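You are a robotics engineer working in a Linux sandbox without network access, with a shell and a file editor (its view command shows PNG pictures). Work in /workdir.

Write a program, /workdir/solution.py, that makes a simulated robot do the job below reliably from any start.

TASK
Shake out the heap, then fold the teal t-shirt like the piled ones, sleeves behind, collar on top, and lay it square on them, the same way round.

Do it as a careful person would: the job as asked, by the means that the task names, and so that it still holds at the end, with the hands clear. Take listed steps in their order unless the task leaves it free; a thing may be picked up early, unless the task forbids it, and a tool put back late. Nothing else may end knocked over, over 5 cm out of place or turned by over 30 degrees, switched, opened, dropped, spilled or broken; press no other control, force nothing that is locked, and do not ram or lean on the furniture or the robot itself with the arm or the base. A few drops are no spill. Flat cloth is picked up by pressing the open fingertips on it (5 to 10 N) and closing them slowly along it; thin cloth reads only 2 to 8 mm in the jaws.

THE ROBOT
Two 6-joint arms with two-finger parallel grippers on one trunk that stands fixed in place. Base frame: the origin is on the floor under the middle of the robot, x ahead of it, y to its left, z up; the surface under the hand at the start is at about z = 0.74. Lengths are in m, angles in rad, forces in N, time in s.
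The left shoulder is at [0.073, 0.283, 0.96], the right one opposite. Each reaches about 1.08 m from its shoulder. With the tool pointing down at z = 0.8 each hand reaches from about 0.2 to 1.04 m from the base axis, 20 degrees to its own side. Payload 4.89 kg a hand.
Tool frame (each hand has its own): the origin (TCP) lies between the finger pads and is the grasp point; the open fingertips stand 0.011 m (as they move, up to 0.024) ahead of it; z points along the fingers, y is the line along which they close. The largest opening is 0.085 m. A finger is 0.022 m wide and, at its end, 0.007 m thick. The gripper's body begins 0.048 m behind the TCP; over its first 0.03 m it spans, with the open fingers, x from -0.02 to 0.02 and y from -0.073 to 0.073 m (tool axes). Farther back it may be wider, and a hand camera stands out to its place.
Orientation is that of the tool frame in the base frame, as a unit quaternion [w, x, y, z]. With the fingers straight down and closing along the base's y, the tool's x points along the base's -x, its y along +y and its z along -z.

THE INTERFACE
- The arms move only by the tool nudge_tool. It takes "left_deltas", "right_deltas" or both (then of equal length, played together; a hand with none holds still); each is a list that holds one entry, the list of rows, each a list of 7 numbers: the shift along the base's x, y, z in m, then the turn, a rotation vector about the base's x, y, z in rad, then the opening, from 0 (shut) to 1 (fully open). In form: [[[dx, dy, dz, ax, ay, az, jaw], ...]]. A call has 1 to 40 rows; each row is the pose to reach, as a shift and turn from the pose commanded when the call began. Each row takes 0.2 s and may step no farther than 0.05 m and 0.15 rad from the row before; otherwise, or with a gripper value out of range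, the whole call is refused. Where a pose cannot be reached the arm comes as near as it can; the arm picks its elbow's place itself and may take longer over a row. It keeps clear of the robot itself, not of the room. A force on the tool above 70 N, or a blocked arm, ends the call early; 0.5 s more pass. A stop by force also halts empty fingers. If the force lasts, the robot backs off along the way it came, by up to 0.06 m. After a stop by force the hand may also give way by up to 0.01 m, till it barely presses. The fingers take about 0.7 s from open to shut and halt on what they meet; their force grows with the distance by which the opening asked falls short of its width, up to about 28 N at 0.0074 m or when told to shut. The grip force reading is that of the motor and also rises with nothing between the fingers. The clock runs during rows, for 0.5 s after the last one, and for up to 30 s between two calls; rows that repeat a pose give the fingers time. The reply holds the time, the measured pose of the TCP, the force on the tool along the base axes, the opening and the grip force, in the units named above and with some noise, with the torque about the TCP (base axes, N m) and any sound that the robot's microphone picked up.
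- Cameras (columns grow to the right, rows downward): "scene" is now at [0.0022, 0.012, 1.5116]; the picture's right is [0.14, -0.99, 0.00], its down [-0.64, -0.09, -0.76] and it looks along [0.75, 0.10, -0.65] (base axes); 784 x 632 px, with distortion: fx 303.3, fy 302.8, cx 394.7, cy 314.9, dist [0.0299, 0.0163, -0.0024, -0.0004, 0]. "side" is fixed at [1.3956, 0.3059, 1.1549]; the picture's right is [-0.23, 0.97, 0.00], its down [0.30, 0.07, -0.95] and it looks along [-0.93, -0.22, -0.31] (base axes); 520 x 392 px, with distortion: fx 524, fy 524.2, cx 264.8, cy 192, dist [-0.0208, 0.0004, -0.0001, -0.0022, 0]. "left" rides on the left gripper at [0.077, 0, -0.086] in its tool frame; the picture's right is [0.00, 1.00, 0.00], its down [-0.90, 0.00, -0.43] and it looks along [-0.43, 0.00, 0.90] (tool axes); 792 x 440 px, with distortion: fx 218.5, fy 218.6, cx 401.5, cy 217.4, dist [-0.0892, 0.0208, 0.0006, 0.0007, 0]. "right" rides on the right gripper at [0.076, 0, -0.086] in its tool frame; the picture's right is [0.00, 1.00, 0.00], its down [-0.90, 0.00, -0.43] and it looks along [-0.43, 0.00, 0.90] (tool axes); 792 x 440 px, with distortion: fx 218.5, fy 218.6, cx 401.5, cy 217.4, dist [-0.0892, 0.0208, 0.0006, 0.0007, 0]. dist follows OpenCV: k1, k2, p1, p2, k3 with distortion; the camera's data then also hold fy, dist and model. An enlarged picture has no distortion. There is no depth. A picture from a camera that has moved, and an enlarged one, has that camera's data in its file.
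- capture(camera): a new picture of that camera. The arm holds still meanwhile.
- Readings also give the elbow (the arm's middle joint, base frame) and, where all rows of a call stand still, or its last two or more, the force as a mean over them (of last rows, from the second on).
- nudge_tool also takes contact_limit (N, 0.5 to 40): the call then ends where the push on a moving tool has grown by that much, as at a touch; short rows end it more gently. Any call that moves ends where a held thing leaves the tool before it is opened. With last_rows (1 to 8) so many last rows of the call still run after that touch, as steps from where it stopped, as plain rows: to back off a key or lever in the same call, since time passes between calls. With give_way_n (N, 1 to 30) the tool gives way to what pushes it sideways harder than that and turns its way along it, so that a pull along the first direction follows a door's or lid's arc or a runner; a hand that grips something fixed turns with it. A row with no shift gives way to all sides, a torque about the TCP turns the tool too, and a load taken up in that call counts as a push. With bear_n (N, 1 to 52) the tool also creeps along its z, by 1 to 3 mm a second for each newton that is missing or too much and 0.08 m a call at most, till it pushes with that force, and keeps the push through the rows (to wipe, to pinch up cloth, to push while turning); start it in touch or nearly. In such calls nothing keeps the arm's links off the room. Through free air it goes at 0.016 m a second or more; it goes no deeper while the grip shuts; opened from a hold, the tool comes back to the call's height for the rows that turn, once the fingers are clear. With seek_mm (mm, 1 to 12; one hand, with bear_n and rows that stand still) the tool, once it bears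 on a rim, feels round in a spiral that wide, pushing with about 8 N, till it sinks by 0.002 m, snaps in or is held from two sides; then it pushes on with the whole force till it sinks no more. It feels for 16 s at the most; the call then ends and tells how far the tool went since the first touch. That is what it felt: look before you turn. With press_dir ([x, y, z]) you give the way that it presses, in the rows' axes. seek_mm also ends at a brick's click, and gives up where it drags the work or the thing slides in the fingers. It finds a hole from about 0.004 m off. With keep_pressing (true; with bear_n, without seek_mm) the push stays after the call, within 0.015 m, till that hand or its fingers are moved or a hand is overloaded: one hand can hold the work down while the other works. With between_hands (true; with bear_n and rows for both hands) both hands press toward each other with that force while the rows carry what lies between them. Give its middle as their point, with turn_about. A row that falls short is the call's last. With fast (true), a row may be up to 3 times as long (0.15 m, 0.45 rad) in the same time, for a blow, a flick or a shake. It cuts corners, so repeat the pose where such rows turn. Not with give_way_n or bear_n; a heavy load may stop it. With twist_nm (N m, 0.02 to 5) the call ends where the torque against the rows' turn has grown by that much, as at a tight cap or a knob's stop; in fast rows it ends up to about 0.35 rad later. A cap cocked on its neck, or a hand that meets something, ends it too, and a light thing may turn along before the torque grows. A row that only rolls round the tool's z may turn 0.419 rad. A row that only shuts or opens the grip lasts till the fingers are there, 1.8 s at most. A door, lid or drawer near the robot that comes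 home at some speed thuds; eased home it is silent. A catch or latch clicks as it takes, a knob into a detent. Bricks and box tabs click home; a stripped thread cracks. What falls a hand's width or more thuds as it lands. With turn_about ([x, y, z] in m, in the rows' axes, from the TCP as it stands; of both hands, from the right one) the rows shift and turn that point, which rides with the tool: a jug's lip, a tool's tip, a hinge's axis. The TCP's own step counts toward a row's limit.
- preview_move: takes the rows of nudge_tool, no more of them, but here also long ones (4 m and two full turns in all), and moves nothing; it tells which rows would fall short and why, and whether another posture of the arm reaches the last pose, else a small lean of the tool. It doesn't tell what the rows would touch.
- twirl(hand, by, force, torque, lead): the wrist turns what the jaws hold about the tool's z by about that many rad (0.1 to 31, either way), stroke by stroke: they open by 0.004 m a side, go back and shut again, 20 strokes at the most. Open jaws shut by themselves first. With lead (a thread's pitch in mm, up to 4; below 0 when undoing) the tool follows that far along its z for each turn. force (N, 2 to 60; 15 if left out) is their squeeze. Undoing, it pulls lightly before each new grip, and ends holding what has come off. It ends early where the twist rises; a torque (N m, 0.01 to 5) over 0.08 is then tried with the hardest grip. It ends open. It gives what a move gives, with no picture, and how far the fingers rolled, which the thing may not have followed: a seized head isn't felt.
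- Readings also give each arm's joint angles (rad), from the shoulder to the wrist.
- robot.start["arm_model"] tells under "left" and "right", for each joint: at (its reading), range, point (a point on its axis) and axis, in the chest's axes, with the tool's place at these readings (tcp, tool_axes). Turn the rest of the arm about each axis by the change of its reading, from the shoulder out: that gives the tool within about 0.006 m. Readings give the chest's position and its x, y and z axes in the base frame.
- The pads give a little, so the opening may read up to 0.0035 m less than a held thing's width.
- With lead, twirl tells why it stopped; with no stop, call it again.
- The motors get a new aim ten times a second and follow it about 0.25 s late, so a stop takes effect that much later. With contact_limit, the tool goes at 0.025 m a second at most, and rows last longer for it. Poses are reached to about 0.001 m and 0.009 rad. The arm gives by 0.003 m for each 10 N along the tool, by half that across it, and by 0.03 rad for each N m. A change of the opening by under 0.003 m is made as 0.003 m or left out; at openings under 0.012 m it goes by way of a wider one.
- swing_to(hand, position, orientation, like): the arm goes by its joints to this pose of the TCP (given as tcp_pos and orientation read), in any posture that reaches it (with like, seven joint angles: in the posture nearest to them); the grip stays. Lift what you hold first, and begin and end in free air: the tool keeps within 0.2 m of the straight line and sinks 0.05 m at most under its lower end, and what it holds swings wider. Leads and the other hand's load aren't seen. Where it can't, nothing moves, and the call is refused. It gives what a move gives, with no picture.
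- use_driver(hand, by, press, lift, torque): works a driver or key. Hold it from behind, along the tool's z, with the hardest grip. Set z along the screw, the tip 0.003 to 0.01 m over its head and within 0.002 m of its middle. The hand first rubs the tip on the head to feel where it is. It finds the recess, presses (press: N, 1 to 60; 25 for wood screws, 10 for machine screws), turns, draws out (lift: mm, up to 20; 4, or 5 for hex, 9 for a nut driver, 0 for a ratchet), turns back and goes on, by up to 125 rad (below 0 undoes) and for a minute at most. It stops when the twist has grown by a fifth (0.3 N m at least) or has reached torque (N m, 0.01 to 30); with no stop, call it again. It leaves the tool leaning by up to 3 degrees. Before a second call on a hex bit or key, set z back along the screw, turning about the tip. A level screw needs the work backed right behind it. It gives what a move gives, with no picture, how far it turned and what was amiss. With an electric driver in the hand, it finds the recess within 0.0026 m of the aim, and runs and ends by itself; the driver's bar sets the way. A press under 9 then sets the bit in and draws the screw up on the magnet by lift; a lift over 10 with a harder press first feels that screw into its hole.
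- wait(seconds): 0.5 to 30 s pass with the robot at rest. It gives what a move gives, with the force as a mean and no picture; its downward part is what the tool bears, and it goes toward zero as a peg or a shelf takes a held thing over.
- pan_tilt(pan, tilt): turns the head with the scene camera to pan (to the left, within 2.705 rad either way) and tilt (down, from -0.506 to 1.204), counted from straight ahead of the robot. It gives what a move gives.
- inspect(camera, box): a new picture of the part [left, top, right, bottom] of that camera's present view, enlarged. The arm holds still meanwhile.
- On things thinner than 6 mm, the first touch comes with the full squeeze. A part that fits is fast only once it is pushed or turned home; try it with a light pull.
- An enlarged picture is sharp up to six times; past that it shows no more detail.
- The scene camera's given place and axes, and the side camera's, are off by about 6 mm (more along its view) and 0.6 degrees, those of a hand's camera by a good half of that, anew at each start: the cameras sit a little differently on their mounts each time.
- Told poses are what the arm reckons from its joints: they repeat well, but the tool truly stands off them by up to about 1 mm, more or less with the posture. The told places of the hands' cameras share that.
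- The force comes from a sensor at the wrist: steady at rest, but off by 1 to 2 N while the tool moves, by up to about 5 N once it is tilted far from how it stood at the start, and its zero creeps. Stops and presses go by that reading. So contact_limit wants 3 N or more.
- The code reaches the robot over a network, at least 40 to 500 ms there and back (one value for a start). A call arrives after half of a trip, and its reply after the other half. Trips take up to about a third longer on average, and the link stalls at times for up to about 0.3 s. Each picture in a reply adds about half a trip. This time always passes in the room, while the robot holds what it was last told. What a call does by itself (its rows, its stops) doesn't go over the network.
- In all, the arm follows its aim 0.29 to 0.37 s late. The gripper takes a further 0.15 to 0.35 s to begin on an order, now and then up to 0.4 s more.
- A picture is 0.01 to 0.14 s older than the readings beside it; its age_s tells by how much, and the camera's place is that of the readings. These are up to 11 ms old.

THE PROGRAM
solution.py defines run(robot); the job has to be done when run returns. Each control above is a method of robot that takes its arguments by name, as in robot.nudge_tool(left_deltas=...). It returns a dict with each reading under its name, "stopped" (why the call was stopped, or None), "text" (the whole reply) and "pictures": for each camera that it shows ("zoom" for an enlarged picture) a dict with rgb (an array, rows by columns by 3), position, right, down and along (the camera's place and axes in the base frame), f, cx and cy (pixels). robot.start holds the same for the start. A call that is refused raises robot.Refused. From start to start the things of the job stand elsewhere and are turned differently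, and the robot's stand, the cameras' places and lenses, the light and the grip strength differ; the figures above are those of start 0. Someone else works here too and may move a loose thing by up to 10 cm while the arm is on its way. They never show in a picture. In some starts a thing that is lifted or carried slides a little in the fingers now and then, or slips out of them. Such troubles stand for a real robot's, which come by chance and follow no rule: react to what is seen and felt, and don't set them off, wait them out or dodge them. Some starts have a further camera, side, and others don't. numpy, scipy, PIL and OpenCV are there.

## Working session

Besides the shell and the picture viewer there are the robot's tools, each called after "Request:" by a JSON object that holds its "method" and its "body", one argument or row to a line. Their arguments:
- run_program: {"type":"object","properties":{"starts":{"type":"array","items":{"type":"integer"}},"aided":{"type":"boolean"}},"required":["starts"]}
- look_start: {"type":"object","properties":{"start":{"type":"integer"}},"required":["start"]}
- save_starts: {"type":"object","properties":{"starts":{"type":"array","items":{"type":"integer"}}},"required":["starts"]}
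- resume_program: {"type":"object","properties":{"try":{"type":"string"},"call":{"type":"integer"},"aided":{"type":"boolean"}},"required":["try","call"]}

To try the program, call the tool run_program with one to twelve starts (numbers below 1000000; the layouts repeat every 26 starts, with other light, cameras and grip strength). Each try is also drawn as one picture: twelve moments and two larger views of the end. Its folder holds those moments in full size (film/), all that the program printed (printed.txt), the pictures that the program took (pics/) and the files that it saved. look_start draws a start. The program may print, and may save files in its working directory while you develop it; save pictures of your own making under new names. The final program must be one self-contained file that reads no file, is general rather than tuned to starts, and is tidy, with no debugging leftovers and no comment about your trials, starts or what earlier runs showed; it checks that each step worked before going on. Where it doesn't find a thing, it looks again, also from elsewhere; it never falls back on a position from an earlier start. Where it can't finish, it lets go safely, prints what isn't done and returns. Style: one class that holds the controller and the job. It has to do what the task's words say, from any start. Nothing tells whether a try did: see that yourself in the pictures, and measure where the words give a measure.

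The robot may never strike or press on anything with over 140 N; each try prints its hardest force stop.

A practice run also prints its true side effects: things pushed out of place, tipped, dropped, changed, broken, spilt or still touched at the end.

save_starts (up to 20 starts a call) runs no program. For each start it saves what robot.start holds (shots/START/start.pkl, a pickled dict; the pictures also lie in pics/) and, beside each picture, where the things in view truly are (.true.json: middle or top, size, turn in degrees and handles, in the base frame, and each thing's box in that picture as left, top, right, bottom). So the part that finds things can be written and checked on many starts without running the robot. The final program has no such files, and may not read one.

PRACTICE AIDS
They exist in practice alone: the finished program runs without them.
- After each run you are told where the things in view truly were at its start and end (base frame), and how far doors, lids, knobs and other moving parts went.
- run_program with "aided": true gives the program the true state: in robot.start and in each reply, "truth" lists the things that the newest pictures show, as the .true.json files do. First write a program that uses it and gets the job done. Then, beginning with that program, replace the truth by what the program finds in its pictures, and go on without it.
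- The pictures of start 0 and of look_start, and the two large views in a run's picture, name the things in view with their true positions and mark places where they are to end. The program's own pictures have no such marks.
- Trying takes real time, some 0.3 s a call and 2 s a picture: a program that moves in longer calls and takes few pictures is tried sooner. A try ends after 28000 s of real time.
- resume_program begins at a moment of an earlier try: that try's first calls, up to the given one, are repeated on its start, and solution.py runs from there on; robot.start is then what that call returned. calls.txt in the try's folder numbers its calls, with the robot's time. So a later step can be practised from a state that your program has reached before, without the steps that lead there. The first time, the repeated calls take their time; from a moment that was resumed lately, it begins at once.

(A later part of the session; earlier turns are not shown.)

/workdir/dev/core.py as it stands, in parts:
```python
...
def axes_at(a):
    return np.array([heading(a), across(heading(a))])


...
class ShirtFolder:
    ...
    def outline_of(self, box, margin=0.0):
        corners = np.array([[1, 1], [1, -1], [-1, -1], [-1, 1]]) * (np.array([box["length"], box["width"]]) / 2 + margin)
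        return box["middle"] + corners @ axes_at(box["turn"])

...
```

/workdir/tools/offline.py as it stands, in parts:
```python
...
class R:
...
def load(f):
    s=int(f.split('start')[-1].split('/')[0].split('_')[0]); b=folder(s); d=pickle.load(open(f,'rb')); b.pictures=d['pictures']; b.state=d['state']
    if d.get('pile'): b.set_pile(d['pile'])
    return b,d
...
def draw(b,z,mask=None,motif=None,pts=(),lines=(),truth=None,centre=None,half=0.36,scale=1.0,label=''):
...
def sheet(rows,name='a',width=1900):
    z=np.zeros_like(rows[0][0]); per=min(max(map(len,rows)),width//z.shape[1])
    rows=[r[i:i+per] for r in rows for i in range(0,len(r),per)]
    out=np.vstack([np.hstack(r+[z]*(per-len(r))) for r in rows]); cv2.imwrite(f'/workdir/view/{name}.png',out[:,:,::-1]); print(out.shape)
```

Request:
{"method": "run_program", "body": {
  "starts": [1153,1179,1205,1167,1161,1149,1155,1145,1150,1170,1174,1169],
  "aided": true
}}

```text
start 1153: the program ran to its end; ended at 412 s after 206 calls; force stops 0; side effects: none; picture: runs/015_start1153/film.png
truly, at the start (base frame, m): teal t-shirt middle [0.876, -0.23, 0.775], its own corners (two of the hem, then the upper outer ends) [[0.802, -0.201, 0.742], [0.883, -0.206, 0.741], [0.862, -0.329, 0.741], [0.842, -0.142, 0.743]], the middle of its top edge [0.948, -0.308, 0.742], 18% lying open; folded teal t-shirt middle [0.693, -0.492, 0.771], turned -102.0 degrees; folded teal t-shirt middle [0.702, -0.495, 0.75], turned -105.0 degrees
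truly, at the end (base frame, m): teal t-shirt middle [0.649, -0.481, 0.803], its own corners (two of the hem, then the upper outer ends) [[0.68, -0.379, 0.756], [0.632, -0.538, 0.784], [0.637, -0.499, 0.785], [0.72, -0.399, 0.783]], the middle of its top edge [0.684, -0.484, 0.783], 22% lying open; folded teal t-shirt middle [0.688, -0.491, 0.771], turned -102.0 degrees; folded teal t-shirt middle [0.699, -0.494, 0.75], turned -105.0 degrees
experiment over

start 1179: the program ran to its end; ended at 415 s after 187 calls; force stops 0; side effects: none; picture: runs/015_start1179/film.png
truly, at the start (base frame, m): teal t-shirt middle [0.876, -0.23, 0.775], its own corners (two of the hem, then the upper outer ends) [[0.802, -0.201, 0.742], [0.883, -0.206, 0.741], [0.862, -0.329, 0.741], [0.842, -0.142, 0.743]], the middle of its top edge [0.948, -0.308, 0.742], 18% lying open; folded teal t-shirt middle [0.693, -0.492, 0.771], turned -102.0 degrees; folded teal t-shirt middle [0.702, -0.495, 0.75], turned -105.0 degrees
truly, at the end (base frame, m): teal t-shirt middle [0.656, -0.49, 0.805], its own corners (two of the hem, then the upper outer ends) [[0.723, -0.44, 0.785], [0.641, -0.548, 0.783], [0.68, -0.498, 0.782], [0.685, -0.474, 0.782]], the middle of its top edge [0.7, -0.494, 0.783], 21% lying open; folded teal t-shirt middle [0.691, -0.492, 0.771], turned -102.0 degrees; folded teal t-shirt middle [0.702, -0.495, 0.75], turned -105.0 degrees
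experiment over

start 1205: the program ran to its end; ended at 277 s after 155 calls; force stops 0; side effects: none; picture: runs/015_start1205/film.png
truly, at the start (base frame, m): teal t-shirt middle [0.876, -0.231, 0.775], its own corners (two of the hem, then the upper outer ends) [[0.802, -0.201, 0.742], [0.883, -0.206, 0.741], [0.862, -0.33, 0.741], [0.842, -0.142, 0.743]], the middle of its top edge [0.948, -0.309, 0.742], 18% lying open; folded teal t-shirt middle [0.692, -0.493, 0.771], turned -102.0 degrees; folded teal t-shirt middle [0.702, -0.496, 0.75], turned -105.0 degrees
truly, at the end (base frame, m): teal t-shirt middle [0.621, -0.48, 0.801], its own corners (two of the hem, then the upper outer ends) [[0.664, -0.424, 0.783], [0.578, -0.528, 0.783], [0.613, -0.52, 0.782], [0.623, -0.361, 0.741]], the middle of its top edge [0.664, -0.506, 0.783], 18% lying open; folded teal t-shirt middle [0.689, -0.493, 0.771], turned -103.0 degrees; folded teal t-shirt middle [0.702, -0.496, 0.75], turned -105.0 degrees
experiment over

start 1167: the program ran to its end; ended at 352 s after 143 calls; force stops 0; side effects: none; picture: runs/015_start1167/film.png
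truly, at the start (base frame, m): teal t-shirt middle [0.72, -0.407, 0.775], its own corners (two of the hem, then the upper outer ends) [[0.753, -0.334, 0.742], [0.744, -0.416, 0.741], [0.621, -0.389, 0.741], [0.81, -0.377, 0.743]], the middle of its top edge [0.638, -0.476, 0.742], 18% lying open; folded teal t-shirt middle [0.425, -0.207, 0.771], turned -177.0 degrees; folded teal t-shirt middle [0.431, -0.217, 0.75], turned -180.0 degrees
truly, at the end (base frame, m): teal t-shirt middle [0.783, -0.309, 0.748], its own corners (two of the hem, then the upper outer ends) [[0.579, -0.48, 0.745], [0.76, -0.577, 0.743], [0.929, -0.279, 0.741], [0.779, -0.136, 0.76]], the middle of its top edge [0.871, -0.144, 0.758], 74% lying open; folded teal t-shirt middle [0.425, -0.207, 0.771], turned -177.0 degrees; folded teal t-shirt middle [0.431, -0.217, 0.75], turned -180.0 degrees
Not done: the t-shirt does not lie folded on the pile (the time is up).

start 1161: the program ran to its end; ended at 212 s after 105 calls; force stops 0; side effects: none; picture: runs/015_start1161/film.png
truly, at the start (base frame, m): teal t-shirt middle [0.851, 0.168, 0.775], its own corners (two of the hem, then the upper outer ends) [[0.789, 0.22, 0.742], [0.865, 0.189, 0.741], [0.806, 0.078, 0.741], [0.846, 0.263, 0.743]], the middle of its top edge [0.895, 0.071, 0.742], 18% lying open; folded teal t-shirt middle [0.567, 0.131, 0.771], turned -137.0 degrees; folded teal t-shirt middle [0.575, 0.126, 0.75], turned -139.0 degrees
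truly, at the end (base frame, m): teal t-shirt middle [0.572, 0.144, 0.796], its own corners (two of the hem, then the upper outer ends) [[0.699, 0.152, 0.783], [0.594, 0.036, 0.788], [0.601, 0.102, 0.788], [0.623, 0.099, 0.798]], the middle of its top edge [0.669, 0.063, 0.78], 29% lying open; folded teal t-shirt middle [0.567, 0.131, 0.771], turned -137.0 degrees; folded teal t-shirt middle [0.575, 0.126, 0.75], turned -139.0 degrees
The t-shirt is shaken out, folded and lies on the pile.

start 1149: the program ran to its end; ended at 336 s after 155 calls; force stops 0; side effects: none; picture: runs/015_start1149/film.png
truly, at the start (base frame, m): teal t-shirt middle [0.584, 0.431, 0.775], its own corners (two of the hem, then the upper outer ends) [[0.504, 0.435, 0.742], [0.582, 0.457, 0.741], [0.604, 0.334, 0.741], [0.522, 0.503, 0.743]], the middle of its top edge [0.678, 0.382, 0.742], 18% lying open; folded teal t-shirt middle [0.411, 0.134, 0.771], turned -94.0 degrees; folded teal t-shirt middle [0.42, 0.133, 0.75], turned -96.0 degrees
truly, at the end (base frame, m): teal t-shirt middle [0.408, 0.127, 0.793], its own corners (two of the hem, then the upper outer ends) [[0.524, 0.211, 0.787], [0.485, 0.053, 0.793], [0.491, 0.106, 0.786], [0.456, 0.131, 0.786]], the middle of its top edge [0.532, 0.129, 0.783], 31% lying open; folded teal t-shirt middle [0.413, 0.12, 0.771], turned -102.0 degrees; folded teal t-shirt middle [0.42, 0.133, 0.75], turned -97.0 degrees
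The t-shirt is shaken out, folded and lies on the pile.

start 1155: the program ran to its end; ended at 361 s after 165 calls; force stops 0; side effects: none; picture: runs/015_start1155/film.png
truly, at the start (base frame, m): teal t-shirt middle [0.862, 0.183, 0.775], its own corners (two of the hem, then the upper outer ends) [[0.809, 0.243, 0.742], [0.879, 0.202, 0.741], [0.806, 0.1, 0.741], [0.87, 0.278, 0.743]], the middle of its top edge [0.893, 0.081, 0.742], 18% lying open; folded teal t-shirt middle [0.56, 0.055, 0.771], turned -131.0 degrees; folded teal t-shirt middle [0.573, 0.052, 0.75], turned -133.0 degrees
truly, at the end (base frame, m): teal t-shirt middle [0.99, 0.03, 0.752], its own corners (two of the hem, then the upper outer ends) [[1.062, -0.219, 0.744], [0.92, -0.179, 0.742], [0.872, 0.126, 0.741], [0.878, 0.109, 0.746]], the middle of its top edge [1.067, 0.259, 0.742], 42% lying open
Not done: the t-shirt does not lie folded on the pile (the time is up).

start 1145: the program ran to its end; ended at 231 s after 112 calls; force stops 0; side effects: none; picture: runs/015_start1145/film.png
truly, at the start (base frame, m): teal t-shirt middle [0.8, 0.008, 0.775], its own corners (two of the hem, then the upper outer ends) [[0.736, 0.056, 0.742], [0.813, 0.03, 0.741], [0.762, -0.084, 0.741], [0.789, 0.102, 0.743]], the middle of its top edge [0.851, -0.085, 0.742], 18% lying open; folded teal t-shirt middle [0.499, -0.09, 0.771], turned -135.0 degrees; folded teal t-shirt middle [0.507, -0.095, 0.75], turned -138.0 degrees
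truly, at the end (base frame, m): teal t-shirt middle [0.494, -0.087, 0.796], its own corners (two of the hem, then the upper outer ends) [[0.608, -0.117, 0.784], [0.5, -0.219, 0.783], [0.555, -0.119, 0.803], [0.536, -0.127, 0.798]], the middle of its top edge [0.584, -0.17, 0.782], 29% lying open; folded teal t-shirt middle [0.499, -0.09, 0.771], turned -135.0 degrees; folded teal t-shirt middle [0.507, -0.095, 0.75], turned -138.0 degrees
The t-shirt is shaken out, folded and lies on the pile.

start 1150: the program ran to its end; ended at 368 s after 185 calls; force stops 0; side effects: none; picture: runs/015_start1150/film.png
truly, at the start (base frame, m): teal t-shirt middle [0.858, 0.183, 0.775], its own corners (two of the hem, then the upper outer ends) [[0.806, 0.244, 0.742], [0.876, 0.201, 0.741], [0.8, 0.102, 0.741], [0.869, 0.277, 0.743]], the middle of its top edge [0.886, 0.08, 0.742], 18% lying open; folded teal t-shirt middle [0.53, 0.075, 0.771], turned -132.0 degrees; folded teal t-shirt middle [0.541, 0.073, 0.75], turned -135.0 degrees
truly, at the end (base frame, m): teal t-shirt middle [0.937, -0.012, 0.749], its own corners (two of the hem, then the upper outer ends) [[0.893, -0.077, 0.742], [0.999, -0.223, 0.76], [0.723, -0.134, 0.743], [1.02, 0.246, 0.756]], the middle of its top edge [0.834, 0.122, 0.743], 60% lying open
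Not done: the t-shirt does not lie folded on the pile (the time is up).

start 1170: the program ran to its end; ended at 339 s after 179 calls; force stops 0; side effects: none; picture: runs/015_start1170/film.png
truly, at the start (base frame, m): teal t-shirt middle [0.842, 0.139, 0.775], its own corners (two of the hem, then the upper outer ends) [[0.767, 0.169, 0.742], [0.849, 0.164, 0.741], [0.829, 0.04, 0.741], [0.807, 0.227, 0.743]], the middle of its top edge [0.915, 0.062, 0.742], 18% lying open; folded teal t-shirt middle [0.67, -0.169, 0.771], turned -85.0 degrees; folded teal t-shirt middle [0.683, -0.161, 0.75], turned -88.0 degrees
truly, at the end (base frame, m): teal t-shirt middle [0.664, -0.17, 0.793], its own corners (two of the hem, then the upper outer ends) [[0.76, -0.102, 0.789], [0.779, -0.276, 0.785], [0.713, -0.157, 0.787], [0.745, -0.181, 0.788]], the middle of its top edge [0.791, -0.177, 0.783], 31% lying open; folded teal t-shirt middle [0.67, -0.169, 0.771], turned -85.0 degrees; folded teal t-shirt middle [0.682, -0.161, 0.75], turned -88.0 degrees
The t-shirt is shaken out, folded and lies on the pile.

start 1174: the program ran to its end; ended at 344 s after 169 calls; force stops 0; side effects: none; picture: runs/015_start1174/film.png
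truly, at the start (base frame, m): teal t-shirt middle [0.789, 0.15, 0.775], its own corners (two of the hem, then the upper outer ends) [[0.713, 0.174, 0.742], [0.795, 0.175, 0.741], [0.783, 0.05, 0.741], [0.748, 0.235, 0.743]], the middle of its top edge [0.868, 0.078, 0.742], 18% lying open; folded teal t-shirt middle [0.616, -0.156, 0.771], turned -91.0 degrees; folded teal t-shirt middle [0.625, -0.154, 0.75], turned -94.0 degrees
truly, at the end (base frame, m): teal t-shirt middle [0.608, -0.158, 0.792], its own corners (two of the hem, then the upper outer ends) [[0.705, -0.106, 0.787], [0.711, -0.274, 0.776], [0.666, -0.143, 0.795], [0.683, -0.162, 0.788]], the middle of its top edge [0.735, -0.168, 0.783], 31% lying open; folded teal t-shirt middle [0.615, -0.156, 0.771], turned -91.0 degrees; folded teal t-shirt middle [0.624, -0.154, 0.75], turned -94.0 degrees
Not done: the t-shirt lies folded on the pile, but not neatly, and the time is up.

start 1169: the program ran to its end; ended at 330 s after 173 calls; force stops 0; side effects: none; picture: runs/015_start1169/film.png
truly, at the start (base frame, m): teal t-shirt middle [0.778, -0.118, 0.775], its own corners (two of the hem, then the upper outer ends) [[0.699, -0.128, 0.742], [0.773, -0.094, 0.741], [0.814, -0.212, 0.741], [0.705, -0.058, 0.743]], the middle of its top edge [0.879, -0.152, 0.742], 18% lying open; folded teal t-shirt middle [0.55, -0.393, 0.771], turned -88.0 degrees; folded teal t-shirt middle [0.559, -0.388, 0.75], turned -91.0 degrees
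truly, at the end (base frame, m): teal t-shirt middle [0.543, -0.405, 0.794], its own corners (two of the hem, then the upper outer ends) [[0.628, -0.353, 0.792], [0.636, -0.488, 0.793], [0.618, -0.408, 0.788], [0.604, -0.43, 0.796]], the middle of its top edge [0.666, -0.415, 0.783], 29% lying open; folded teal t-shirt middle [0.55, -0.393, 0.771], turned -88.0 degrees; folded teal t-shirt middle [0.559, -0.388, 0.75], turned -91.0 degrees
The t-shirt is shaken out, folded and lies on the pile.
```

```bash
cd /workdir/tools; python3 story.py 015 | cut -c1-900; python3 t_pack.py '/workdir/runs/015_*/d*_end.pkl'
```

```text
1145 L1 H [68]D.477 (.65/.68b) SPA (.88/.93) SP~ (.92/.97) SIDE <[207, 211] o-10> UNDO (.72/.76) SPA (.91/.97) SIDE <[190, 206] o-2> [208] STACK sqT ==The t229

1149 L5 H [52]D.451 (.72/.72) SP (.91/.97) SIDE <[189, 205] o0> [107] STACK sqF ==None <[286, 184] o0> UNDO (.75/.82) SPA (.85/.88) SH18 (.89/.94) SIDEA <[183, 224] o4> UNDOA (.73/.76) SP (.93/.98) SIDE <[195, 210] o-1> [309] STACK sqT ==The t334

1150 L6 H [45]D.455 (.61/.62) SP~ (.86/.91) SPA (.94/.99) SIDE <[187, 201] o3> [113] STACK sqF !!row 4 (right hand): left the tool!! C [164]D.471 (.38/.43b) C [194]D.475 (.53/.60b) miss C [244]D.45 (.39/.43b) C [276]D.476 (.48/.51b) C [352]D.441 t368

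1153 L9 !!row 13 (right hand): left the tool!! H [66]D.481 (.33/.37b) C [102]D.454 (.72/.82) HEM (.85/.93) SH16 (.77/.83) HEMA (.90/.96) SIDE <[203, 203] o-3> UNDO (.74/.77) SPA (.89/.94) SIDE <[179, 194] o-8> UNDOA (.73/.77) SP !!row 9 (right hand): left the tool!! (.76/.81) SPA (.96/.99) SIDE <[196, 196] o-3> t411

1155 L11 H [48]D.482 (.63/.63) SH18 (.78/.82) C [107]D.5 (.62/.62b) SH16 (.87/.94b) C [155]D.459 (.67/.65) SH18 (.90/.96) SIDE <[213, 197] o4> UNDO (.76/.79) SPA !!row 4 (right hand): left the tool!! C (.23/.26) C [344]D.473 t360

1161 L17 H [47]D.494 (.63/.63) SH18 (.79/.83) HEMA (.89/.95) SIDE <[207, 228] o19> UNDO (.69/.72) SPA (.92/.97) SIDE <[186, 207] o1> [190] STACK sqT ==The t210

1167 L23 H [60]D.482 (.69/.69) SH18 (.94/.98) HEMA (.87/.94) SH18 (.94/.99) C [167]D.502 (.65/.65) SH18 (.94/.99) HEMA !!row 11 (left hand): left the tool!! (.79/.87) HEMA (.90/.97) C [288]D.439 (.59/.63b) SPA (.84/.91) HEM t352

1169 L25 H [48]D.48 (.70/.70) SP (.93/.98) SIDE <[180, 202] o1> [103] STACK sqT ==None <[307, 240] o-7> UNDOA (.78/.82) SP (.90/.95) SIDE <[193, 191] o-4> UNDOA (.69/.72) SP (.91/.97) SIDE <[203, 199] o-8> UNDO (.74/.77) SPA (.90/.95) SIDEA <[174, 200] o2> [309] STACK sqT ==The t329

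1170 L0 H !!row 11 (right hand): left the tool!! (.18/.15b) C [79]D.452 (.67/.73b) HEMA miss !!the right hand holds no cloth!! (.67/.72b) HEMA miss !!the right hand holds no cloth!! (.66/.71b) HEMA (.89/.93b) SH18 (.92/.98b) HEM (.82/.87) SH18A (.94/.99) SIDE <[191, 205] o4> [218] STACK sqF ==None <[246, 229] o-1> UNDO (.79/.83) SPA (.93/.98) SIDEA <[188, 208] o3> [318] STACK sqT ==The t338

1174 L4 H [48]D.473 (.69/.68) SH18 (.93/.97) SIDE <[191, 195] o-4> [108] STACK sqF ==None <[259, 221] o1> UNDO (.74/.78) SPA (.92/.98) SIDE <[184, 201] o-2> [218] STACK sqF ==None <[220, 252] o5> UNDO (.80/.84) SPA (.92/.97) SIDE <[179, 200] o2> [323] STACK sqF ==Not t343

1179 L9 H [56]D.474 (.39/.41b) C [90]D.488 !!row 4 (left hand): left the tool!! C [108]D.474 (.62/.67b) SPA (.88/.93b) SPA (.87/.94) SP (.82/.88) HEM (.74/.79) SP (.87/.93) SIDE <[167, 222] o11> UNDOA (.74/.77) SP (.86/.91) SPA (.93/.98) SIDE <[177, 210] o1> t413

1205 L9 H [50]D.486 (.66/.65) SH18 (.95/.99) SIDEA <[185, 179] o0> UNDO (.68/.71) SPA (.95/.99) SIDE <[199, 209] o8> t277

015_1145/d14_end fold [[-117, -88], [-103, 106]] open [[92, -117], [122, 81]] W [194, 199] L 240 hem [[96, 58], [92, -91]] slv [[60, 19], [52, 0]] neck [117, 4] top 40
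015_1149/d09_end fold [[-122, -93], [-120, 101]] open [[102, -124], [97, 131]] W [194, 255] L 224 hem [[83, 109], [94, -64]] slv [[74, 15], [78, 17]] neck [121, 4] top 31
015_1149/d19_end fold [[-115, -104], [-127, 100]] open [[109, -112], [127, 79]] W [204, 191] L 254 hem [[90, 112], [84, -51]] slv [[79, 3], [40, 20]] neck [115, 34] top 36
015_1150/d10_end fold [[-121, -86], [-116, 107]] open [[109, -112], [123, 93]] W [193, 205] L 245 hem [[90, 102], [89, -95]] slv [[57, 34], [50, -1]] neck [125, -4] top 34
015_1153/d28_end fold [[-126, -109], [-102, 100]] open [[20, -118], [47, 138]] W [209, 256] L 174 hem [[-31, 108], [-45, -58]] slv [[-48, -18], [12, 97]] neck [-5, 6] top 65
015_1161/d13_end fold [[-112, -91], [-110, 97]] open [[116, -90], [114, 112]] W [188, 202] L 228 hem [[75, 111], [88, -45]] slv [[44, 5], [62, 19]] neck [119, 28] top 41
015_1169/d09_end fold [[-123, -87], [-118, 97]] open [[93, -121], [116, 100]] W [184, 221] L 239 hem [[91, 61], [92, -67]] slv [[75, 14], [35, -9]] neck [122, 14] top 35
015_1169/d21_end fold [[-115, -97], [-114, 94]] open [[98, -118], [115, 90]] W [191, 209] L 231 hem [[79, 37], [83, -98]] slv [[67, -17], [53, -39]] neck [115, -26] top 37
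015_1170/d15_end fold [[-117, -99], [-121, 104]] open [[100, -112], [102, 123]] W [203, 235] L 223 hem [[87, 79], [91, -63]] slv [[59, 29], [59, 0]] neck [121, -9] top 35
015_1170/d21_end fold [[-114, -103], [-116, 100]] open [[106, -114], [105, 120]] W [204, 234] L 222 hem [[95, 59], [99, -116]] slv [[44, 8], [74, -18]] neck [120, -19] top 34
015_1174/d09_end fold [[-123, -97], [-123, 100]] open [[109, -129], [113, 112]] W [197, 241] L 236 hem [[79, 79], [87, -75]] slv [[81, 10], [39, -13]] neck [127, -10] top 33
015_1174/d15_end fold [[-124, -98], [-115, 99]] open [[92, -140], [122, 78]] W [197, 219] L 246 hem [[92, 48], [80, -119]] slv [[62, -9], [33, -20]] neck [119, -20] top 34
015_1174/d21_end fold [[-125, -97], [-117, 96]] open [[95, -125], [105, 119]] W [193, 244] L 230 hem [[89, 52], [98, -116]] slv [[51, 14], [68, -5]] neck [120, -10] top 36
015_1179/d26_end fold [[-124, -100], [-110, 86]] open [[15, -103], [75, 99]] W [186, 202] L 199 hem [[20, 58], [-37, -65]] slv [[-10, -8], [-10, 16]] neck [9, 0] top 61
015_1205/d27_end fold [[-140, -78], [-87, 144]] open [[-11, -125], [2, 86]] W [222, 210] L 142 hem [[-40, 62], [-100, -59]] slv [[-68, -43], [-94, 114]] neck [-21, -18] top 68
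(948, 1896, 3)
```

View /workdir/view/a.png

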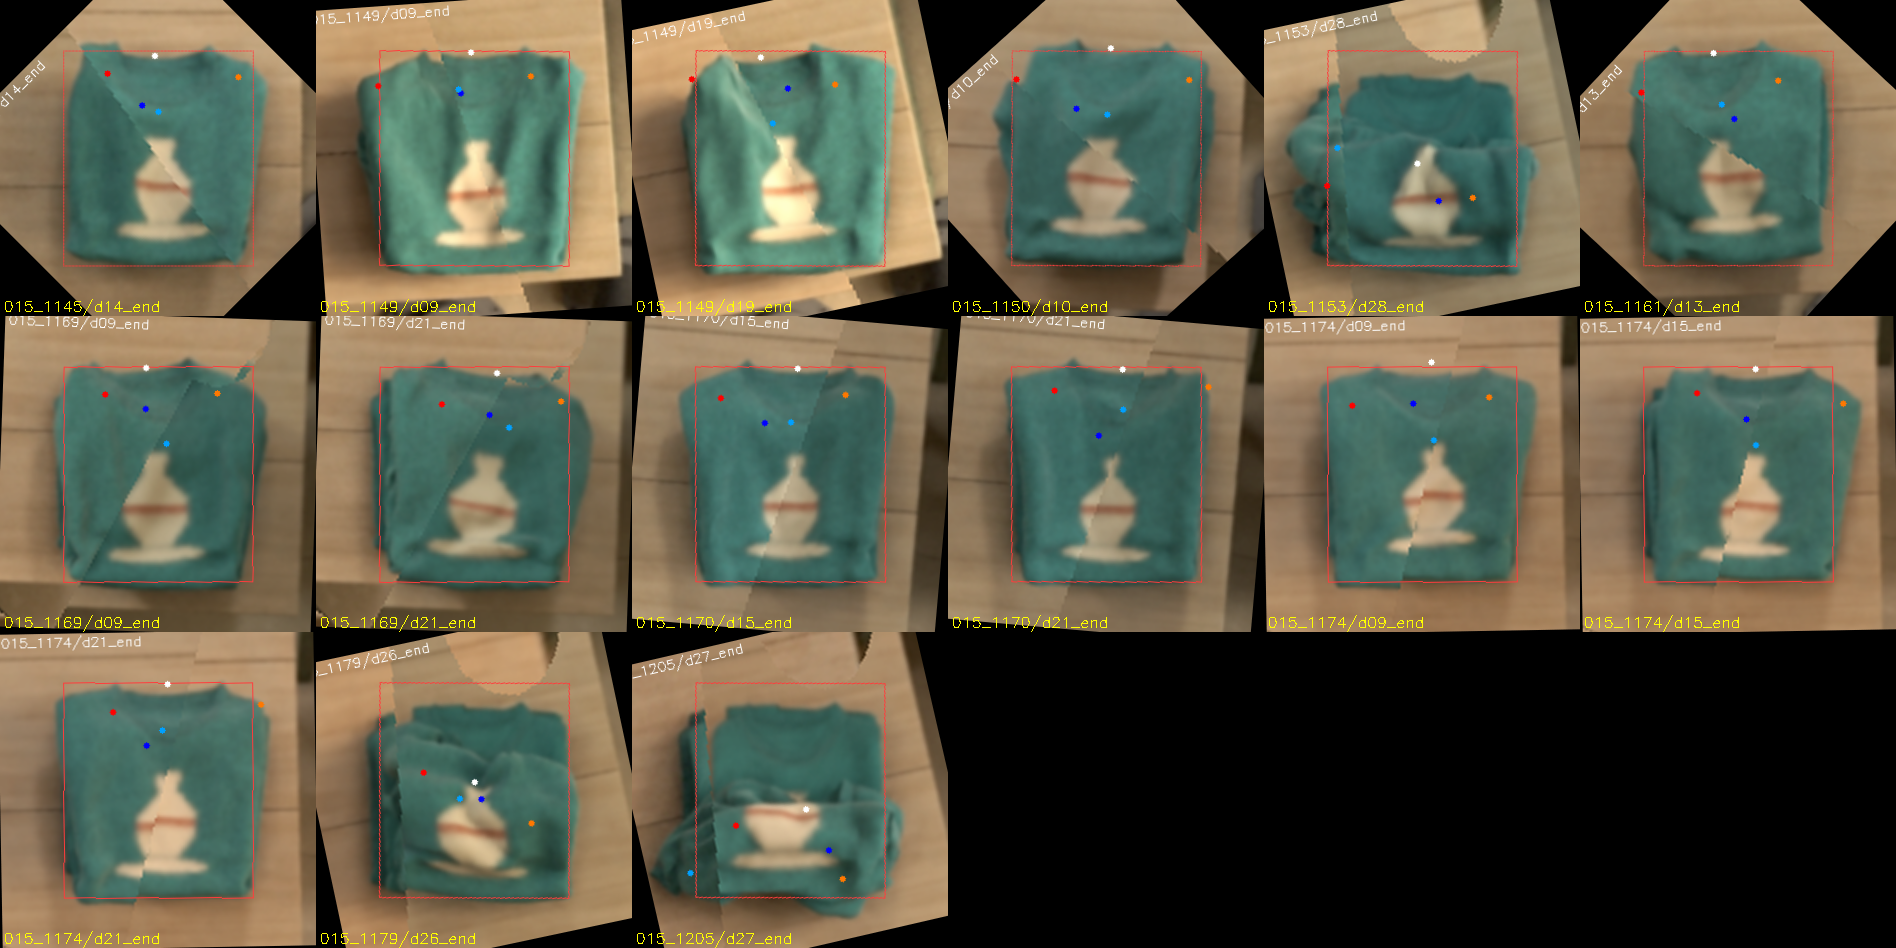

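```bash
cd /workdir/tools; cat > t_var.py <<'E'
from offline import *
rows={}; R=[]
for run in sys.argv[1:]:
  ims=[]
  for f in sorted(glob.glob(f'/workdir/runs/{run}/d*_v*.pkl')):
    b,d=load(f)
    P=[t for t in d['truth'] if t['name'].startswith('folded')]; S=[t for t in d['truth'] if t['name']=='teal t-shirt'][0]
    c=b.pile['middle']; A=axes_at(b.pile['turn']); loc=lambda p:(np.array(p)[...,:2]-c)@A.T
    own=loc(S['own_corners']); mm=lambda a:np.round(np.array(a)*1000).astype(int).tolist()
    k=int(d['name'][1:]); rows.setdefault(k,[]).append(f"{run[-4:]}/{f.split('/')[-1][:3]} neck {mm(loc(S['neck']))} hem {mm(own[:2])} slv {mm(own[2:,0])} top {mm(S['top_z']-0.781)}")
    ims.append(draw(b,0.795,lines=[b.outline_of(b.pile)],truth=d['truth'],centre=c,half=0.18,scale=1.6,label=run[-4:]+' '+d['name']))
  R.append(ims)
for k in sorted(rows):
    for r in rows[k]: print(k,r)
sheet(R)
E
python3 t_var.py 015_start1153 015_start1179 015_start1205; grep -A4 VARIANT ../runs/015_start1205/log.txt | grep -E "VARIANT|nudge|!" | cut -c1-170 | head -50
```

```text
1 1153/d26 neck [17, 8] hem [[29, 104], [-15, -53]] slv [-12, 15] top 60
1 1179/d20 neck [-16, -4] hem [[-3, 46], [-32, -74]] slv [-13, -40] top 65
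1 1205/d22 neck [-15, -13] hem [[10, 26], [-44, -73]] slv [-19, -11] top 70
2 1153/d27 neck [-3, 6] hem [[-30, 108], [-41, -60]] slv [-45, 13] top 65
2 1179/d21 neck [-32, 9] hem [[-34, 54], [-56, -70]] slv [-36, -48] top 65
2 1205/d23 neck [-47, -9] hem [[-25, 55], [-78, -70]] slv [-55, -39] top 70
3 1179/d22 neck [4, 5] hem [[10, 52], [-25, -67]] slv [-13, -25] top 65
3 1205/d24 neck [-19, -10] hem [[18, 46], [-58, -71]] slv [-29, -6] top 66
4 1179/d23 neck [-41, 3] hem [[-41, 52], [-63, -65]] slv [-45, -56] top 68
4 1205/d25 neck [-44, -13] hem [[-20, 59], [-80, -64]] slv [-57, -49] top 65
5 1179/d24 neck [-57, 4] hem [[-84, 56], [-96, -60]] slv [-64, -73] top 65
5 1205/d26 neck [-23, -17] hem [[-43, 63], [-102, -58]] slv [-69, -94] top 60
6 1179/d25 neck [10, 4] hem [[23, 61], [-35, -61]] slv [-7, -8] top 59
6 1205/d12 neck [21, 20] hem [[-18, 17], [-10, -50]] slv [3, 7] top 60
7 1205/d13 neck [77, 3] hem [[34, 19], [16, -56]] slv [30, 21] top 55
8 1205/d14 neck [37, -8] hem [[3, 27], [-6, -57]] slv [1, -23] top 62
9 1205/d15 neck [93, -10] hem [[62, 43], [27, -73]] slv [28, 13] top 54
10 1205/d16 neck [15, 2] hem [[12, 52], [-28, -53]] slv [-30, -18] top 64
11 1153/d21 neck [26, 6] hem [[14, 118], [-17, -50]] slv [-10, 5] top 62
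11 1205/d17 neck [15, -1] hem [[44, 62], [-8, -65]] slv [-5, 15] top 59
12 1153/d22 neck [129, 0] hem [[81, 91], [76, -76]] slv [72, 83] top 35
12 1205/d18 neck [127, -8] hem [[88, 81], [76, -96]] slv [81, 109] top 34
13 1153/d23 neck [64, 0] hem [[29, 72], [38, -58]] slv [37, 39] top 53
13 1205/d19 neck [30, -8] hem [[14, 73], [2, -72]] slv [11, 42] top 48
14 1153/d24 neck [60, -4] hem [[24, 83], [24, -58]] slv [32, 39] top 62
14 1205/d20 neck [25, -12] hem [[2, 74], [-4, -84]] slv [11, 39] top 52
15 1153/d25 neck [27, 7] hem [[16, 108], [6, -54]] slv [3, 21] top 58
15 1205/d21 neck [1, -8] hem [[-14, 54], [-28, -70]] slv [-17, 18] top 64
(920, 1840, 3)
VARIANT 6 F1 w0 F 0.1 rows 9
  [91] nudge n=9  cpu 0.0 real 63 t=183.6 l [0.602, -0.408, 0.819] w0.0072 F[3, -2, 5] | r [0.574, -0.535, 0.82] w0.0072 F[4, 0, 9]
  [94] nudge n=11  cpu 0.0 real 89 t=186.7 l [0.698, -0.429, 1.094] w0.006 F[3, -2, 3] | r [0.67, -0.556, 1.094] w0.0065 F[1, 0, 0]
VARIANT 7 F1 w0 P F 0.1 rows 11
  [95] nudge n=11  cpu 0.0 real 115 t=190.5 l [0.602, -0.407, 0.819] w0.0067 F[3, -2, 6] | r [0.574, -0.535, 0.82] w0.0067 F[6, 0, 8]
  [98] nudge n=11  cpu 0.0 real 55 t=193.7 l [0.381, -0.358, 1.179] w0.004 F[3, -1, 3] | r [0.352, -0.484, 1.178] w0.006 F[2, 0, 0]
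VARIANT 8 F0 H40 F 0.1 rows 10
  [99] nudge n=10  cpu 0.0 real 95 t=196.6 l [0.603, -0.408, 0.822] w0.004 F[5, -2, 10] | r [0.575, -0.535, 0.82] w0.0065 F[5, 0, 6]
  [102] nudge n=10  cpu 0.0 real 65 t=199.6 l [0.664, -0.421, 1.176] w0.0036 F[2, -2, 3] | r [0.635, -0.548, 1.178] w0.006 F[1, 0, 0]
VARIANT 9 F0 H40 P F 0.1 rows 12
  [103] nudge n=12  cpu 0.0 real 71 t=203.2 l [0.602, -0.408, 0.821] w0.0036 F[4, -2, 9] | r [0.574, -0.534, 0.82] w0.0067 F[5, 0, 6]
  [106] nudge n=11  cpu 0.0 real 37 t=206.4 l [0.415, -0.367, 1.057] w0.0032 F[3, -1, 4] | r [0.387, -0.492, 1.059] w0.006 F[2, 1, 0]
VARIANT 10 F1 H28 w1 F 0.1 rows 10
  [107] nudge n=10  cpu 0.0 real 55 t=209.4 l [0.602, -0.407, 0.818] w0.0032 F[2, -1, 5] | r [0.574, -0.535, 0.819] w0.0065 F[4, 0, 8]
  [110] nudge n=11  cpu 0.0 real 43 t=212.6 l [0.416, -0.366, 1.095] w0.0032 F[3, -2, 3] | r [0.387, -0.492, 1.094] w0.0043 F[1, 0, 0]
VARIANT 11 F1 w2 F 0.1 rows 11
  [111] nudge n=11  cpu 0.0 real 51 t=215.8 l [0.601, -0.408, 0.817] w0.0029 F[2, -1, 3] | r [0.574, -0.535, 0.819] w0.0043 F[4, -1, 7]
  [114] nudge n=9  cpu 0.0 real 34 t=218.6 l [0.665, -0.421, 1.101] w0.0029 F[2, -1, 2] | r [0.635, -0.548, 1.099] w0.004 F[0, 0, -1]
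VARIANT 12 F0 dip F 0.1 rows 12
  [115] nudge n=12  cpu 0.0 real 70 t=222.1 l [0.601, -0.408, 0.817] w0.0029 F[2, -2, 3] | r [0.575, -0.535, 0.819] w0.0043 F[5, 0, 7]
  [118] nudge n=11  cpu 0.0 real 78 t=225.3 l [0.382, -0.358, 1.096] w0.0029 F[2, -1, 3] | r [0.352, -0.484, 1.093] w0.0043 F[0, 0, 0]
VARIANT 13 F0 w0 F 0.1 rows 9
  [119] nudge n=9  cpu 0.0 real 95 t=228.1 l [0.602, -0.408, 0.817] w0.0029 F[2, -2, 4] | r [0.574, -0.536, 0.82] w0.0043 F[5, 0, 8]
  [122] nudge n=11  cpu 0.0 real 91 t=231.2 l [0.382, -0.359, 1.055] w0.0029 F[2, -1, 3] | r [0.353, -0.485, 1.053] w0.0043 F[1, 0, 0]
VARIANT 14 F0 H28 w0 F 0.1 rows 9
  [123] nudge n=9  cpu 0.0 real 117 t=234.1 l [0.601, -0.408, 0.818] w0.0029 F[2, -2, 4] | r [0.574, -0.535, 0.82] w0.0043 F[5, 0, 9]
  [126] nudge n=11  cpu 0.0 real 72 t=237.2 l [0.699, -0.43, 1.096] w0.0024 F[3, -1, 3] | r [0.67, -0.555, 1.093] w0.0043 F[2, -1, -1]
VARIANT 15 none F 0.1 rows 14
  [127] nudge n=14  cpu 0.0 real 64 t=240.8 l [0.602, -0.407, 0.817] w0.0024 F[2, -2, 3] | r [0.574, -0.535, 0.821] w0.0043 F[4, 0, 12]
  [130] nudge n=11  cpu 0.0 real 53 t=244.0 l [0.416, -0.366, 1.096] w0.0024 F[2, -1, 4] | r [0.387, -0.492, 1.092] w0.0043 F[2, 1, 0]
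VARIANT 1 F1 w1 F 0.1 rows 10
  [131] nudge n=10  cpu 0.0 real 50 t=247.0 l [0.602, -0.408, 0.817] w0.0024 F[2, -1, 3] | r [0.574, -0.536, 0.821] w0.0043 F[4, -1, 12]
  [134] nudge n=11  cpu 0.0 real 37 t=250.2 l [0.699, -0.43, 1.095] w0.0024 F[2, -1, 4] | r [0.67, -0.555, 1.093] w0.0043 F[1, -1, 0]
VARIANT 2 F1 w1 P F 0.1 rows 12
  [135] nudge n=12  cpu 0.0 real 62 t=254.0 l [0.602, -0.407, 0.818] w0.0024 F[2, -2, 5] | r [0.576, -0.536, 0.823] w0.0043 F[9, 0, 17]
  [138] nudge n=11  cpu 0.0 real 41 t=257.1 l [0.415, -0.366, 1.095] w0.0024 F[1, 0, 2] | r [0.385, -0.491, 1.089] w0.0043 F[1, 0, -1]
VARIANT 3 F1 w1 half F 0.1 rows 10
  [139] nudge n=10  cpu 0.0 real 44 t=260.1 l [0.602, -0.408, 0.818] w0.0024 F[2, -1, 4] | r [0.574, -0.536, 0.822] w0.0043 F[6, 0, 13]
  [142] nudge n=11  cpu 0.0 real 43 t=263.3 l [0.382, -0.359, 1.096] w0.0024 F[2, -1, 3] | r [0.352, -0.484, 1.092] w0.0043 F[1, 0, 0]
VARIANT 4 F0 w1 F 0.1 rows 10
  [143] nudge n=10  cpu 0.0 real 62 t=266.5 l [0.601, -0.408, 0.817] w0.0024 F[1, -2, 4] | r [0.576, -0.536, 0.823] w0.0043 F[8, -1, 15]
  [146] nudge n=9  cpu 0.0 real 64 t=269.2 l [0.664, -0.422, 1.096] w0.0019 F[2, -1, 3] | r [0.633, -0.547, 1.09] w0.0043 F[1, 0, 0]
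VARIANT 5 F0 w1 P F 0.1 rows 12
  [147] nudge n=12  cpu 0.0 real 79 t=272.8 l [0.602, -0.408, 0.818] w0.0019 F[2, -2, 6] | r [0.576, -0.536, 0.824] w0.0043 F[8, -1, 16]
  [150] nudge n=6  cpu 0.0 real 27 t=275.1 l [0.601, -0.387, 0.892] w0.034 F[1, -1, 2] | r [0.567, -0.548, 0.887] w0.0324 F[1, 0, 0]
  [151] nudge n=4  cpu 0.0 real 7 t=276.6 l [0.674, -0.282, 1.04] w0.0852 F[0, -1, 0] | r [0.614, -0.6, 1.04] w0.0852 F[0, 0, -1]
```

View /workdir/view/a.png

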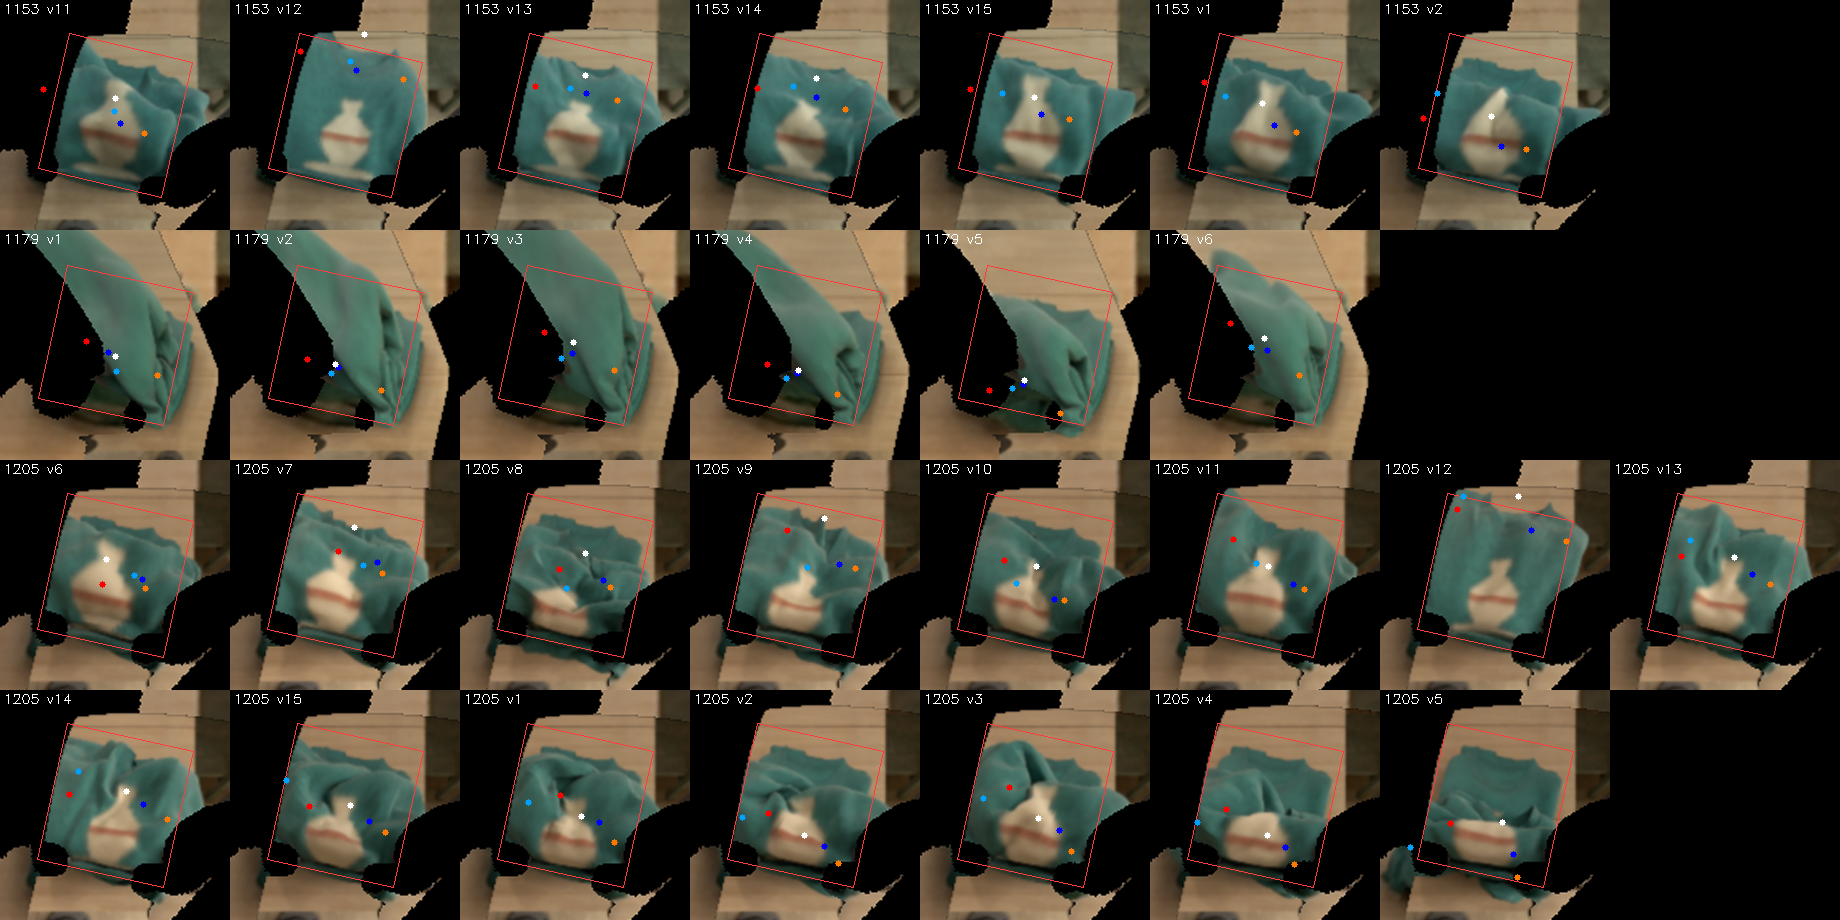

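```bash
cd /workdir/tools; cat show.py; python3 show.py 015 1150 1155
```

```text
from offline import *
# show.py RUN starts... : top views of all dumped stages
run=sys.argv[1]; rows=[]
for s in sys.argv[2:]:
    ims=[]
    for f in sorted(glob.glob(f'/workdir/runs/{run}_start{s}/d*.pkl')):
        n=f.split('_')[-1][:-4]
        if n in os.environ.get('SKIP','survey pile heap line').split(): continue
        b,d=load(f); un=lambda m:None if m is None else np.unpackbits(m)[:GRID[0]*GRID[1]].reshape(GRID)>0
        ims.append(draw(b,d['z'],un(d['mask']),un(d['motif']),d['pts'],d['lines'],d['truth'],label=f"{s} {os.path.basename(f)[:-4]} t{d['state']['clock']:.0f}",half=0.33 if n not in('end','pile','packet') else 0.165,scale=0.88 if n not in('end','pile','packet') else 1.76))
    if ims: rows.append(ims)
sheet(rows)
(928, 1856, 3)
```

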